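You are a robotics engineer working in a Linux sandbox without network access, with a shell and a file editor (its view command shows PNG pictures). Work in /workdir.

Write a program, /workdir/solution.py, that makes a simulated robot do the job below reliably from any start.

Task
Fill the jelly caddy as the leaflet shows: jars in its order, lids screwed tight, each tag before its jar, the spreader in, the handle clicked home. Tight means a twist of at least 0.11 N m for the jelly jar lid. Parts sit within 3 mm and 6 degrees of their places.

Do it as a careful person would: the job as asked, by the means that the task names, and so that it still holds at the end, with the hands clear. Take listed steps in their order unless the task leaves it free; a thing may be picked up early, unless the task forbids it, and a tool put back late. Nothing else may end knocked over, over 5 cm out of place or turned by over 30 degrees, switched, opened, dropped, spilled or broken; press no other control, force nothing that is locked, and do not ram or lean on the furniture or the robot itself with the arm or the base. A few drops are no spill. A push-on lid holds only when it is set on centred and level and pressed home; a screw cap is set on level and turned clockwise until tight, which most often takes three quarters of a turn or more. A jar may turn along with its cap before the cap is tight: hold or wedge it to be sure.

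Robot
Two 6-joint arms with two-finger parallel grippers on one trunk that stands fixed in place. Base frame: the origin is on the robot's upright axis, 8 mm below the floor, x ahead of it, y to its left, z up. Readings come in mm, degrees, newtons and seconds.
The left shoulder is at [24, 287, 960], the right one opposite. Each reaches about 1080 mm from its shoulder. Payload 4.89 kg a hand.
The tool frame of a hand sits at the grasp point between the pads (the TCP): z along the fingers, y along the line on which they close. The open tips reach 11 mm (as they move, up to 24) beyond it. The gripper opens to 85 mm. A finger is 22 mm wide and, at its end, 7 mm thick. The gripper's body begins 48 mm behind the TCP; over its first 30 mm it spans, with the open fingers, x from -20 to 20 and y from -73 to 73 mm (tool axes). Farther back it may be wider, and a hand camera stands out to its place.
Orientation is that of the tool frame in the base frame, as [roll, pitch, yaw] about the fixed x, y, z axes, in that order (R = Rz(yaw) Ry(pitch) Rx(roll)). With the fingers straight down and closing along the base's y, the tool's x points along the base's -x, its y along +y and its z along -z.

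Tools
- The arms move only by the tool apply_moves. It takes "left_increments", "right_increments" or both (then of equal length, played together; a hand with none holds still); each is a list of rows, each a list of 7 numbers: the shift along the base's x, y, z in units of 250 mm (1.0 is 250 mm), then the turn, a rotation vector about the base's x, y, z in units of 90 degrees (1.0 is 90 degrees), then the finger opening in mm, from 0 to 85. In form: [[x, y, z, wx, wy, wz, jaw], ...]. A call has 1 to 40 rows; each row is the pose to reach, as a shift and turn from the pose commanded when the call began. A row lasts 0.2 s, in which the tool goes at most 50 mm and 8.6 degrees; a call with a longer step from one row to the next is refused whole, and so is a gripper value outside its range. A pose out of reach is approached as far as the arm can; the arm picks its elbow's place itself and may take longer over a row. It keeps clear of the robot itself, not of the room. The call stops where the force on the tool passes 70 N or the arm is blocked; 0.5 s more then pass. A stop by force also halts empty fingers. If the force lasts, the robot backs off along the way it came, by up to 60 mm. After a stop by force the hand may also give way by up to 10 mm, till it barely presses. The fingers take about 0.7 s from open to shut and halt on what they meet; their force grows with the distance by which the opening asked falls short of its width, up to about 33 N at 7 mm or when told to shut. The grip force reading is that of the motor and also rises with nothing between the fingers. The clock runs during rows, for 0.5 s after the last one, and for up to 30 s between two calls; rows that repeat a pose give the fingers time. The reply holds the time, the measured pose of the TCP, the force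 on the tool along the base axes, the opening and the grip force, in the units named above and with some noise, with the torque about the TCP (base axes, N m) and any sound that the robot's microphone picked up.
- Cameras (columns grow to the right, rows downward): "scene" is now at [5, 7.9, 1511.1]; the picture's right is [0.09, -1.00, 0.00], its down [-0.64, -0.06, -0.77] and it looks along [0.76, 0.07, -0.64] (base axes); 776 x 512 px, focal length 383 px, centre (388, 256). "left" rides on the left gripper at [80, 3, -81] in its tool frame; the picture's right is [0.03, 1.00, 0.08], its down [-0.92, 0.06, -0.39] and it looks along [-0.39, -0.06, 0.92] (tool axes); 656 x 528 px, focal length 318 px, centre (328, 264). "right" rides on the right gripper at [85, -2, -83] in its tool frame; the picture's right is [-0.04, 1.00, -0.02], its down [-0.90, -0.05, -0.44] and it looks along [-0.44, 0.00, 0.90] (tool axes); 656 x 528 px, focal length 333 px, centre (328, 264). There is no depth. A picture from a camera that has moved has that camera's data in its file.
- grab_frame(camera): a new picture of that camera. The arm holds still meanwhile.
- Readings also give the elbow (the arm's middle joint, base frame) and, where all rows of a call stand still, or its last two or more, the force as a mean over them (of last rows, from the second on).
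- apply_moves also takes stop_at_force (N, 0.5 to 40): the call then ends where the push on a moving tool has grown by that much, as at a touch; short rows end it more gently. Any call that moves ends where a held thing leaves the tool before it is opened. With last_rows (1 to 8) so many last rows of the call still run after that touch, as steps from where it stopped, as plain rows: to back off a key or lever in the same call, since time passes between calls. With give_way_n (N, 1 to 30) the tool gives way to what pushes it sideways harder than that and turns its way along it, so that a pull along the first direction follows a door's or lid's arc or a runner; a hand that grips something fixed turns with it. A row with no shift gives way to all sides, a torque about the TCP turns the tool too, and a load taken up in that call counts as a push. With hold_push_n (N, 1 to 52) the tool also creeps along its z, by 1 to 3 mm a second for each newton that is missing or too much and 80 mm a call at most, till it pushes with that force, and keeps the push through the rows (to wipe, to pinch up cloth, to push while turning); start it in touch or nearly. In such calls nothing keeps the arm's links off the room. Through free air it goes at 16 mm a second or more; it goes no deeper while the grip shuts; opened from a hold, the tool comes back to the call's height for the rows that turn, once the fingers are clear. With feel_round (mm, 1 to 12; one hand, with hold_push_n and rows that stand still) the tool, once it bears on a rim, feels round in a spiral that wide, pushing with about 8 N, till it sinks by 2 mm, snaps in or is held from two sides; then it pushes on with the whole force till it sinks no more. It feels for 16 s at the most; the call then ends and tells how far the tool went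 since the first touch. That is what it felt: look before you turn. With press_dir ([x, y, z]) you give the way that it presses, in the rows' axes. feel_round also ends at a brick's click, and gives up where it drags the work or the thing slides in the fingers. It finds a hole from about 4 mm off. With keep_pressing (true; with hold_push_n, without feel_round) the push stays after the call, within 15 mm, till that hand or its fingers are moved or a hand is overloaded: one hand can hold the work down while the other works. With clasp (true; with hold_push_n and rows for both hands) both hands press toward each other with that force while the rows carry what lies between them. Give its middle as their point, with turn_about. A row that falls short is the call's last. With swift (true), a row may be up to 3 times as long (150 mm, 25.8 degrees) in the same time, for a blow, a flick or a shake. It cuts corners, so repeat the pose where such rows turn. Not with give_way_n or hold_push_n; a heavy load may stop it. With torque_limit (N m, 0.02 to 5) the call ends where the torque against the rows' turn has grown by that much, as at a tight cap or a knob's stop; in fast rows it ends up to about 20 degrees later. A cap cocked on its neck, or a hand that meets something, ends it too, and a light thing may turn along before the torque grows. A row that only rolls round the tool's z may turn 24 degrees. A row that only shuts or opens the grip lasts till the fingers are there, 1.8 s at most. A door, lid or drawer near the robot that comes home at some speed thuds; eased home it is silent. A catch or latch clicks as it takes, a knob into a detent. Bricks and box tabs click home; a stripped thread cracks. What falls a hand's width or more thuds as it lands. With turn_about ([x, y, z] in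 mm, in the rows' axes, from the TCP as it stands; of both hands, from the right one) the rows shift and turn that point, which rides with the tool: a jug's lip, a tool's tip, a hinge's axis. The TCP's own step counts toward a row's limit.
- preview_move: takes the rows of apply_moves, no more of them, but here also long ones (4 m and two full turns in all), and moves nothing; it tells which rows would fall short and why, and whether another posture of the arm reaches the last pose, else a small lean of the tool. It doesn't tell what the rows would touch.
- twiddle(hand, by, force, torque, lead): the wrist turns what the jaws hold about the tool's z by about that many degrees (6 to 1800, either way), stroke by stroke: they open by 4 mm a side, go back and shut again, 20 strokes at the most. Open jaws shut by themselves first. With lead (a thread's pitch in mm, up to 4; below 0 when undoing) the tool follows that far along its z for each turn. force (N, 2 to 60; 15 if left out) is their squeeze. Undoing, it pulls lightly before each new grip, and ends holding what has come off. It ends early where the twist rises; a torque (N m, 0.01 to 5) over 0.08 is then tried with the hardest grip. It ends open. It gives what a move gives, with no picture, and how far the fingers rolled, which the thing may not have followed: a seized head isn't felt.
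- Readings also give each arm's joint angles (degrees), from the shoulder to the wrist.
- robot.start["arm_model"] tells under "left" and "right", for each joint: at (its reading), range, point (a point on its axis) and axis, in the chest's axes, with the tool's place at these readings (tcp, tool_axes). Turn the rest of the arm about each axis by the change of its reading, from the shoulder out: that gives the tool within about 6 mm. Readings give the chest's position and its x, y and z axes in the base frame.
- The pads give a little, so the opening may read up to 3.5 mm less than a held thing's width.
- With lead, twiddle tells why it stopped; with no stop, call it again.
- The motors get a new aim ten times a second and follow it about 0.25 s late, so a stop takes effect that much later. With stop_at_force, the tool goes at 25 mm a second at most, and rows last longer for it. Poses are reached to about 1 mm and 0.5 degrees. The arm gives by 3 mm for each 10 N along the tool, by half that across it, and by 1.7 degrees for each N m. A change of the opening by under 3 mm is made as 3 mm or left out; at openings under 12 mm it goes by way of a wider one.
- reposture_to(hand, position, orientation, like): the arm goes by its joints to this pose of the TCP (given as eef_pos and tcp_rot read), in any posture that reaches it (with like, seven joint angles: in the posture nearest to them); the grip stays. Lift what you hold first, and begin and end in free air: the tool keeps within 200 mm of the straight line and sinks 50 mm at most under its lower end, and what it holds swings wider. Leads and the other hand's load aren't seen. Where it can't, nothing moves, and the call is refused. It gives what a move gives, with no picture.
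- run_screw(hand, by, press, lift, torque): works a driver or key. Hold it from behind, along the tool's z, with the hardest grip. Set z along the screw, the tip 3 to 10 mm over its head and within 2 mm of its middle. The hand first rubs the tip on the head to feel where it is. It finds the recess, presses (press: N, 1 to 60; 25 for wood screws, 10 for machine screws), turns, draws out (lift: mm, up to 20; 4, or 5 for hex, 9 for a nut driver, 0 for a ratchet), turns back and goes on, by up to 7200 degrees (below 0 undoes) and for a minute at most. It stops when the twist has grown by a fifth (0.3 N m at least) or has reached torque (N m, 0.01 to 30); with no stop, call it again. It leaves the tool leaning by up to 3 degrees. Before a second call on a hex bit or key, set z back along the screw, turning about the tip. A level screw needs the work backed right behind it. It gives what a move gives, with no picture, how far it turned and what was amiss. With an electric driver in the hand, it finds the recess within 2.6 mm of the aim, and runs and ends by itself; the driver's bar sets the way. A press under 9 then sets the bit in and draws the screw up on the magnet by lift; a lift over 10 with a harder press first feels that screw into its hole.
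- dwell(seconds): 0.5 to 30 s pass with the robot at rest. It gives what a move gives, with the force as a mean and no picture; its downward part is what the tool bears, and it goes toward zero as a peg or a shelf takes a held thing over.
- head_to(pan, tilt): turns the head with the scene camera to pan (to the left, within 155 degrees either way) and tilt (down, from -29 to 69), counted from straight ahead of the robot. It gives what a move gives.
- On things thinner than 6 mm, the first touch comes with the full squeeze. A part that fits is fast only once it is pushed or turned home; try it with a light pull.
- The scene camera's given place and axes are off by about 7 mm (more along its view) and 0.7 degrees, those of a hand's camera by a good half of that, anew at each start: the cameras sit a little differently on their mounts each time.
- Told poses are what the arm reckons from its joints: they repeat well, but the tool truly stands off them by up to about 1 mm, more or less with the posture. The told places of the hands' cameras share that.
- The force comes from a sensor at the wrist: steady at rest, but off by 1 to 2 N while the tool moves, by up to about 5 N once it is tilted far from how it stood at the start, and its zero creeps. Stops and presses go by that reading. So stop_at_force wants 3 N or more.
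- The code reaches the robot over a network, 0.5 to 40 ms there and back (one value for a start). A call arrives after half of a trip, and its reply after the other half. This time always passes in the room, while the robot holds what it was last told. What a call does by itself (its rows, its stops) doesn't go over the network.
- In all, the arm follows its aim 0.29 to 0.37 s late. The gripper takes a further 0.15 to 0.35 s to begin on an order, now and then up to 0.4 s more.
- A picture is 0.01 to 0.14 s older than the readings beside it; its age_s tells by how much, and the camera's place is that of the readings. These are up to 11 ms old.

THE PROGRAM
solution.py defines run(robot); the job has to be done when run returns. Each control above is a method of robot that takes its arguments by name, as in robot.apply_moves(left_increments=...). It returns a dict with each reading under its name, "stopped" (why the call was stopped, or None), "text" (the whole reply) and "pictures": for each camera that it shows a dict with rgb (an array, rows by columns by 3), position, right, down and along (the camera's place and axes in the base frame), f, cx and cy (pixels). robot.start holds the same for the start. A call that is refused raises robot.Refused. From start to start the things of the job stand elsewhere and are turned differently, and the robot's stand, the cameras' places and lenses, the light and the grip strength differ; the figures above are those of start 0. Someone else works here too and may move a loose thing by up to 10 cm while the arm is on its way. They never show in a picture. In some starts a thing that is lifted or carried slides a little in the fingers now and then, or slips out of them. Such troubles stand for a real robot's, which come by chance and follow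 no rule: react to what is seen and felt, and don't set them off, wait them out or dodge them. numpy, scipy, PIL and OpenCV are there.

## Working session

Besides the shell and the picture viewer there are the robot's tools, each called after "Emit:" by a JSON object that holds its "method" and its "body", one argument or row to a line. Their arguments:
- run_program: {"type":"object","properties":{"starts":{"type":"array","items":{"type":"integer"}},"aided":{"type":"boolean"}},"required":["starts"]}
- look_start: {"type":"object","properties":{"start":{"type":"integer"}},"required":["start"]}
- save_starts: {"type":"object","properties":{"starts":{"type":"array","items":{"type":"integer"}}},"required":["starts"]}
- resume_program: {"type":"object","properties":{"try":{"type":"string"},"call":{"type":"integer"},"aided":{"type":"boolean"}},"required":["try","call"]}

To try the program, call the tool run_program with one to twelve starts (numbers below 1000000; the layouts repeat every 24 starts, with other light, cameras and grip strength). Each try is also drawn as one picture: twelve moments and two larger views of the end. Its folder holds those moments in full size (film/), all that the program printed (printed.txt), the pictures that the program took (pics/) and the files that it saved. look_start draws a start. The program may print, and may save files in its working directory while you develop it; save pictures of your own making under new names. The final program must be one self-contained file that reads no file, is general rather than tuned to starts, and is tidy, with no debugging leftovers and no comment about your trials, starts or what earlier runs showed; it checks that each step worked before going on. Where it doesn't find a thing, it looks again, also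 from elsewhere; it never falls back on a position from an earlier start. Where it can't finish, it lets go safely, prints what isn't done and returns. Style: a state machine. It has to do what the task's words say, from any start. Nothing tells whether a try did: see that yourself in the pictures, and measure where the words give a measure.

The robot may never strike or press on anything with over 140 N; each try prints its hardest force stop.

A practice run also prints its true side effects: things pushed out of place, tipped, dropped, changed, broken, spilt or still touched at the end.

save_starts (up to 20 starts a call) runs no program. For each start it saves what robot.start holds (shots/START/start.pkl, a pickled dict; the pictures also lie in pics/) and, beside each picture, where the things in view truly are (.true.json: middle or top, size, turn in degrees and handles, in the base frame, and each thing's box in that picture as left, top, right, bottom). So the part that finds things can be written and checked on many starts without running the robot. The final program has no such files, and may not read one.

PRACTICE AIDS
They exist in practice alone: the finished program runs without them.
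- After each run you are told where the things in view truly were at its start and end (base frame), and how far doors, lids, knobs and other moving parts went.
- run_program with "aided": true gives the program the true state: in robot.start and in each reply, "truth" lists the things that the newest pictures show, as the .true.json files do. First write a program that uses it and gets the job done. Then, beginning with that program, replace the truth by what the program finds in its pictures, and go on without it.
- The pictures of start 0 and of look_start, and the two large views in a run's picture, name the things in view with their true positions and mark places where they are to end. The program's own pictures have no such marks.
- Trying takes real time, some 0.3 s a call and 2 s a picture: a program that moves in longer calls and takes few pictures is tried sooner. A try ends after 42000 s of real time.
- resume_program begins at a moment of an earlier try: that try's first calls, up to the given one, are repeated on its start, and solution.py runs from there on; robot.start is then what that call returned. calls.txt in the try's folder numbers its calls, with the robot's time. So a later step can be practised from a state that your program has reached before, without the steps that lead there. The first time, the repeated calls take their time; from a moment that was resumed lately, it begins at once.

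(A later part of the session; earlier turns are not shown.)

Emit:
{"method": "run_program", "body": {
  "starts": [36,37,38,39,40,41]
}}

```text
start 36: the program ran to its end; ended at 2076 s after 886 calls; force stops 0; side effects: none; picture: runs/028_start36/film.png
truly, at the start (base frame, mm): jelly caddy middle [857.0, 39.0, 745.0], turned -82.0 degrees; grape jelly jar middle [724.0, 226.0, 766.0], turned 130.0 degrees; grape tag middle [828.0, -287.0, 758.0], turned 81.0 degrees; cherry jelly jar middle [999.0, 373.0, 766.0], turned 88.0 degrees; cherry tag middle [775.0, -338.0, 758.0], turned 81.0 degrees; peach jelly jar middle [733.0, 338.0, 766.0], turned -8.0 degrees; peach tag middle [784.0, -280.0, 758.0], turned -99.0 degrees; lemon jelly jar middle [937.0, 510.0, 766.0], turned -15.0 degrees; lemon tag middle [793.0, -222.0, 758.0], turned -99.0 degrees; mint jelly jar middle [809.0, 475.0, 766.0], turned 114.0 degrees; mint tag middle [837.0, -229.0, 758.0], turned 81.0 degrees; wooden spreader middle [819.0, -345.0, 785.0], turned 81.0 degrees; jelly jar lid middle [1004.0, -244.0, 741.0], turned -169.0 degrees; jelly jar lid middle [683.0, -14.0, 741.0], turned -83.0 degrees; jelly jar lid middle [727.0, -121.0, 741.0], turned 25.0 degrees; jelly jar lid middle [722.0, 143.0, 741.0], turned 75.0 degrees
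truly, at the end (base frame, mm): jelly caddy middle [859.0, 41.0, 745.0], turned -82.0 degrees; grape jelly jar middle [845.0, 173.0, 774.0], turned 155.0 degrees; grape tag middle [803.0, 167.0, 760.0], turned -82.0 degrees; cherry jelly jar middle [853.0, 107.0, 774.0], turned -25.0 degrees; cherry tag middle [812.0, 102.0, 760.0], turned 98.0 degrees; peach jelly jar middle [862.0, 41.0, 774.0], turned -25.0 degrees; peach tag middle [821.0, 36.0, 760.0], turned -82.0 degrees; lemon jelly jar middle [871.0, -24.0, 774.0], turned -85.0 degrees; lemon tag middle [829.0, -30.0, 760.0], turned 98.0 degrees; mint jelly jar middle [880.0, -90.0, 774.0], turned 155.0 degrees; mint tag middle [838.0, -96.0, 760.0], turned -82.0 degrees; wooden spreader middle [915.0, -52.0, 787.0], turned -82.0 degrees; jelly jar lid middle [871.0, -24.0, 802.0], turned 119.0 degrees; jelly jar lid middle [853.0, 107.0, 802.0], turned 166.0 degrees; jelly jar lid middle [880.0, -90.0, 802.0], turned -49.0 degrees; jelly jar lid middle [845.0, 173.0, 802.0], turned 3.0 degrees
The leaflet shows: grape, cherry, peach, lemon, mint
APPROACH: the grape jar is no longer where it was
Tightened the grape lid to 0.18 N m.
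Tightened the cherry lid to 0.17 N m.
Tightened the peach lid to 0.17 N m.
Tightened the mint lid to 0.18 N m.
Tightened the lemon lid to 0.17 N m.
LET_GO: the spreader did not stay where it was put
The handle clicked home.
The caddy is filled.

start 37: the program ran to its end; ended at 1639 s after 633 calls; force stops 0; side effects: none; picture: runs/028_start37/film.png
truly, at the start (base frame, mm): jelly caddy middle [889.0, 87.0, 729.0], turned -83.0 degrees; grape jelly jar middle [733.0, 106.0, 749.0], turned -173.0 degrees; grape tag middle [813.0, -208.0, 741.0], turned 101.0 degrees; cherry jelly jar middle [947.0, 297.0, 749.0], turned -157.0 degrees; cherry tag middle [824.0, -263.0, 741.0], turned -79.0 degrees; peach jelly jar middle [845.0, 432.0, 749.0], turned -127.0 degrees; peach tag middle [835.0, -317.0, 741.0], turned 101.0 degrees; lemon jelly jar middle [711.0, 257.0, 749.0], turned -104.0 degrees; lemon tag middle [865.0, -254.0, 741.0], turned -79.0 degrees; mint jelly jar middle [1041.0, 560.0, 749.0], turned 91.0 degrees; mint tag middle [854.0, -200.0, 741.0], turned 101.0 degrees; wooden spreader middle [876.0, -309.0, 767.0], turned 101.0 degrees; jelly jar lid middle [1017.0, -192.0, 725.0], turned 60.0 degrees; jelly jar lid middle [747.0, -320.0, 725.0], turned 130.0 degrees; jelly jar lid middle [744.0, -199.0, 725.0], turned 47.0 degrees; jelly jar lid middle [857.0, 562.0, 725.0], turned 29.0 degrees
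truly, at the end (base frame, mm): jelly caddy middle [862.0, 85.0, 729.0], turned -83.0 degrees; grape jelly jar middle [849.0, 210.0, 756.0], turned 95.0 degrees; grape tag middle [809.0, 205.0, 743.0], turned 97.0 degrees; cherry jelly jar middle [856.0, 148.0, 756.0], turned -145.0 degrees; cherry tag middle [817.0, 142.0, 743.0], turned 97.0 degrees; peach jelly jar middle [864.0, 85.0, 756.0], turned 155.0 degrees; peach tag middle [825.0, 80.0, 743.0], turned 97.0 degrees; lemon jelly jar middle [872.0, 23.0, 756.0], turned -145.0 degrees; lemon tag middle [833.0, 18.0, 743.0], turned -82.0 degrees; mint jelly jar middle [880.0, -40.0, 756.0], turned 35.0 degrees; mint tag middle [841.0, -44.0, 743.0], turned -83.0 degrees; wooden spreader middle [912.0, -4.0, 769.0], turned -82.0 degrees; jelly jar lid middle [872.0, 23.0, 783.0], turned 25.0 degrees; jelly jar lid middle [880.0, -40.0, 783.0], turned 95.0 degrees; jelly jar lid middle [849.0, 210.0, 783.0], turned -25.0 degrees; jelly jar lid middle [864.0, 85.0, 783.0], turned -5.0 degrees
The leaflet shows: grape, cherry, peach, lemon, mint
Tightened the cherry lid to 0.18 N m.
Tightened the peach lid to 0.17 N m.
Tightened the mint lid to 0.20 N m.
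Tightened the grape lid to 0.17 N m.
Tightened the lemon lid to 0.18 N m.
The handle clicked home.
The caddy is filled.

start 38: the program ran to its end; ended at 1685 s after 637 calls; force stops 0; side effects: none; picture: runs/028_start38/film.png
truly, at the start (base frame, mm): jelly caddy middle [685.0, -136.0, 727.0], turned 68.0 degrees; grape jelly jar middle [988.0, 253.0, 747.0], turned 65.0 degrees; grape tag middle [684.0, -504.0, 740.0], turned -100.0 degrees; cherry jelly jar middle [899.0, -1.0, 747.0], turned -78.0 degrees; cherry tag middle [641.0, -496.0, 740.0], turned 80.0 degrees; peach jelly jar middle [769.0, 203.0, 747.0], turned 125.0 degrees; peach tag middle [650.0, -439.0, 740.0], turned 80.0 degrees; lemon jelly jar middle [730.0, 153.0, 747.0], turned -45.0 degrees; lemon tag middle [694.0, -446.0, 740.0], turned -100.0 degrees; mint jelly jar middle [921.0, 122.0, 747.0], turned -162.0 degrees; mint tag middle [631.0, -554.0, 740.0], turned 80.0 degrees; wooden spreader middle [674.0, -561.0, 767.0], turned 80.0 degrees; jelly jar lid middle [794.0, -271.0, 722.0], turned -139.0 degrees; jelly jar lid middle [779.0, -555.0, 722.0], turned -23.0 degrees; jelly jar lid middle [884.0, -111.0, 722.0], turned 10.0 degrees; jelly jar lid middle [1001.0, 60.0, 722.0], turned 46.0 degrees
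truly, at the end (base frame, mm): jelly caddy middle [686.0, -136.0, 727.0], turned 68.0 degrees; grape jelly jar middle [633.0, -258.0, 755.0], turned 65.0 degrees; grape tag middle [672.0, -274.0, 742.0], turned -112.0 degrees; cherry jelly jar middle [658.0, -196.0, 755.0], turned -55.0 degrees; peach jelly jar middle [683.0, -135.0, 755.0], turned 65.0 degrees; peach tag middle [722.0, -151.0, 742.0], turned 68.0 degrees; lemon jelly jar middle [708.0, -74.0, 755.0], turned -55.0 degrees; lemon tag middle [747.0, -90.0, 742.0], turned 68.0 degrees; mint jelly jar middle [733.0, -13.0, 755.0], turned -175.0 degrees; mint tag middle [771.0, -29.0, 742.0], turned 68.0 degrees; wooden spreader middle [685.0, -29.0, 769.0], turned -112.0 degrees; jelly jar lid middle [633.0, -258.0, 784.0], turned -114.0 degrees; jelly jar lid middle [658.0, -196.0, 784.0], turned 80.0 degrees; jelly jar lid middle [683.0, -135.0, 784.0], turned -3.0 degrees; jelly jar lid middle [708.0, -74.0, 784.0], turned -8.0 degrees; jelly jar lid middle [733.0, -13.0, 784.0], turned 49.0 degrees
The leaflet shows: grape, cherry, peach, lemon, mint
Tightened the grape lid to 0.18 N m.
Tightened the cherry lid to 0.18 N m.
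Tightened the mint lid to 0.18 N m.
Tightened the peach lid to 0.17 N m.
Tightened the lemon lid to 0.17 N m.
The handle clicked home.
The caddy is filled.

start 39: the program ran to its end; ended at 1708 s after 642 calls; force stops 0; side effects: none; picture: runs/028_start39/film.png
truly, at the start (base frame, mm): jelly caddy middle [784.0, 121.0, 739.0], turned 93.0 degrees; grape jelly jar middle [659.0, 88.0, 759.0], turned 116.0 degrees; grape tag middle [781.0, -212.0, 752.0], turned -99.0 degrees; cherry jelly jar middle [680.0, 285.0, 759.0], turned 145.0 degrees; cherry tag middle [747.0, -146.0, 752.0], turned 81.0 degrees; peach jelly jar middle [779.0, 431.0, 759.0], turned 120.0 degrees; peach tag middle [791.0, -153.0, 752.0], turned 81.0 degrees; lemon jelly jar middle [888.0, 468.0, 759.0], turned 97.0 degrees; lemon tag middle [728.0, -263.0, 752.0], turned -99.0 degrees; mint jelly jar middle [781.0, 540.0, 759.0], turned -147.0 degrees; mint tag middle [737.0, -205.0, 752.0], turned 81.0 degrees; wooden spreader middle [772.0, -271.0, 779.0], turned 81.0 degrees; jelly jar lid middle [652.0, -21.0, 734.0], turned -20.0 degrees; jelly jar lid middle [845.0, -324.0, 734.0], turned 116.0 degrees; jelly jar lid middle [980.0, -238.0, 734.0], turned -146.0 degrees; jelly jar lid middle [898.0, 358.0, 734.0], turned -64.0 degrees
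truly, at the end (base frame, mm): jelly caddy middle [784.0, 121.0, 739.0], turned 92.0 degrees; grape jelly jar middle [785.0, -14.0, 767.0], turned 90.0 degrees; grape tag middle [828.0, -12.0, 754.0], turned -88.0 degrees; cherry jelly jar middle [783.0, 53.0, 767.0], turned 89.0 degrees; cherry tag middle [826.0, 55.0, 754.0], turned 92.0 degrees; peach jelly jar middle [781.0, 121.0, 767.0], turned 90.0 degrees; peach tag middle [823.0, 122.0, 754.0], turned 92.0 degrees; lemon jelly jar middle [778.0, 188.0, 767.0], turned -31.0 degrees; lemon tag middle [821.0, 190.0, 754.0], turned -88.0 degrees; mint jelly jar middle [776.0, 255.0, 767.0], turned 149.0 degrees; mint tag middle [819.0, 257.0, 754.0], turned 92.0 degrees; wooden spreader middle [739.0, 220.0, 781.0], turned 91.0 degrees; jelly jar lid middle [783.0, 53.0, 796.0], turned -78.0 degrees; jelly jar lid middle [785.0, -14.0, 797.0], turned 20.0 degrees; jelly jar lid middle [778.0, 188.0, 797.0], turned 121.0 degrees; jelly jar lid middle [776.0, 255.0, 797.0], turned -117.0 degrees
The leaflet shows: grape, cherry, peach, lemon, mint
Tightened the cherry lid to 0.18 N m.
Tightened the mint lid to 0.17 N m.
Tightened the grape lid to 0.17 N m.
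Tightened the peach lid to 0.18 N m.
Tightened the lemon lid to 0.17 N m.
The handle clicked home.
The caddy is filled.

start 40: the program ran to its end; ended at 2219 s after 929 calls; force stops 0; side effects: none; picture: runs/028_start40/film.png
truly, at the start (base frame, mm): jelly caddy middle [710.0, 229.0, 728.0], turned -86.0 degrees; grape jelly jar middle [876.0, 419.0, 748.0], turned 33.0 degrees; grape tag middle [785.0, -56.0, 741.0], turned -40.0 degrees; cherry jelly jar middle [489.0, 593.0, 748.0], turned 39.0 degrees; cherry tag middle [758.0, -88.0, 741.0], turned -40.0 degrees; peach jelly jar middle [539.0, 262.0, 748.0], turned -33.0 degrees; peach tag middle [715.0, -52.0, 741.0], turned 140.0 degrees; lemon jelly jar middle [725.0, 596.0, 748.0], turned 86.0 degrees; lemon tag middle [802.0, -124.0, 741.0], turned 140.0 degrees; mint jelly jar middle [481.0, 501.0, 748.0], turned -62.0 degrees; mint tag middle [742.0, -19.0, 741.0], turned 140.0 degrees; wooden spreader middle [829.0, -92.0, 767.0], turned 140.0 degrees; jelly jar lid middle [564.0, 192.0, 724.0], turned -23.0 degrees; jelly jar lid middle [584.0, 47.0, 724.0], turned 107.0 degrees; jelly jar lid middle [907.0, 172.0, 724.0], turned -13.0 degrees; jelly jar lid middle [606.0, 664.0, 724.0], turned 111.0 degrees
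truly, at the end (base frame, mm): jelly caddy middle [711.0, 229.0, 728.0], turned -87.0 degrees; grape jelly jar middle [706.0, 357.0, 756.0], turned -29.0 degrees; grape tag middle [666.0, 355.0, 743.0], turned 94.0 degrees; cherry jelly jar middle [710.0, 294.0, 756.0], turned 31.0 degrees; cherry tag middle [669.0, 291.0, 743.0], turned 93.0 degrees; peach jelly jar middle [713.0, 230.0, 756.0], turned -89.0 degrees; peach tag middle [673.0, 227.0, 743.0], turned -87.0 degrees; lemon jelly jar middle [717.0, 166.0, 756.0], turned -29.0 degrees; lemon tag middle [677.0, 163.0, 743.0], turned 93.0 degrees; mint jelly jar middle [721.0, 102.0, 756.0], turned -89.0 degrees; mint tag middle [681.0, 99.0, 743.0], turned -87.0 degrees; wooden spreader middle [755.0, 136.0, 769.0], turned -87.0 degrees; jelly jar lid middle [710.0, 294.0, 783.0], turned -19.0 degrees; jelly jar lid middle [721.0, 102.0, 783.0], turned 90.0 degrees; jelly jar lid middle [706.0, 357.0, 783.0], turned 90.0 degrees; jelly jar lid middle [717.0, 166.0, 783.0], turned 55.0 degrees
The leaflet shows: grape, cherry, peach, lemon, mint
CARRY: the left arm did not arrive: stopped in row 12 (left hand): the held thing left the tool; the commanded pose is now the measured one
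APPROACH: the peach jar is no longer where it was
CARRY: the left arm did not arrive: stopped in row 9 (left hand): the held thing left the tool; the commanded pose is now the measured one
Tightened the cherry lid to 0.17 N m.
Tightened the mint lid to 0.18 N m.
Tightened the lemon lid to 0.17 N m.
Tightened the peach lid to 0.20 N m.
Tightened the grape lid to 0.17 N m.
The handle clicked home.
The caddy is filled.

start 41: the program ran to its end; ended at 2211 s after 869 calls; force stops 0; side effects: none; picture: runs/028_start41/film.png
truly, at the start (base frame, mm): jelly caddy middle [801.0, -109.0, 732.0], turned -91.0 degrees; grape jelly jar middle [609.0, 249.0, 752.0], turned 46.0 degrees; grape tag middle [798.0, -419.0, 745.0], turned -90.0 degrees; cherry jelly jar middle [793.0, 362.0, 752.0], turned 63.0 degrees; cherry tag middle [798.0, -476.0, 745.0], turned 90.0 degrees; peach jelly jar middle [870.0, 159.0, 752.0], turned 27.0 degrees; peach tag middle [842.0, -361.0, 745.0], turned -90.0 degrees; lemon jelly jar middle [634.0, -73.0, 752.0], turned -149.0 degrees; lemon tag middle [842.0, -419.0, 745.0], turned -90.0 degrees; mint jelly jar middle [995.0, 289.0, 752.0], turned -71.0 degrees; mint tag middle [799.0, -361.0, 745.0], turned -90.0 degrees; wooden spreader middle [841.0, -477.0, 771.0], turned 90.0 degrees; jelly jar lid middle [977.0, -6.0, 727.0], turned 19.0 degrees; jelly jar lid middle [670.0, -259.0, 727.0], turned -13.0 degrees; jelly jar lid middle [622.0, -159.0, 727.0], turned 70.0 degrees; jelly jar lid middle [763.0, 184.0, 727.0], turned -13.0 degrees
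truly, at the end (base frame, mm): jelly caddy middle [801.0, -110.0, 732.0], turned -91.0 degrees; grape jelly jar middle [807.0, 20.0, 760.0], turned 86.0 degrees; grape tag middle [766.0, 21.0, 746.0], turned -92.0 degrees; cherry jelly jar middle [806.0, -45.0, 760.0], turned 26.0 degrees; cherry tag middle [764.0, -44.0, 746.0], turned 89.0 degrees; peach jelly jar middle [804.0, -110.0, 760.0], turned 26.0 degrees; peach tag middle [763.0, -109.0, 746.0], turned -91.0 degrees; lemon jelly jar middle [803.0, -175.0, 760.0], turned 146.0 degrees; lemon tag middle [762.0, -174.0, 746.0], turned 88.0 degrees; mint jelly jar middle [801.0, -240.0, 760.0], turned -34.0 degrees; mint tag middle [760.0, -240.0, 746.0], turned -91.0 degrees; wooden spreader middle [839.0, -209.0, 773.0], turned 89.0 degrees; jelly jar lid middle [803.0, -175.0, 788.0], turned -8.0 degrees; jelly jar lid middle [806.0, -45.0, 788.0], turned 37.0 degrees; jelly jar lid middle [801.0, -240.0, 788.0], turned 103.0 degrees; jelly jar lid middle [807.0, 20.0, 788.0], turned -78.0 degrees
The leaflet shows: grape, cherry, peach, lemon, mint
CARRY: the right arm did not arrive: stopped in row 16 (right hand): the held thing left the tool; the commanded pose is now the measured one
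Tightened the peach lid to 0.18 N m.
Tightened the mint lid to 0.18 N m.
Tightened the cherry lid to 0.17 N m.
Tightened the grape lid to 0.18 N m.
Tightened the lemon lid to 0.17 N m.
CARRY: the right arm did not arrive: stopped in row 9 (right hand): the held thing left the tool; the commanded pose is now the measured one
The handle clicked home.
The caddy is filled.
```

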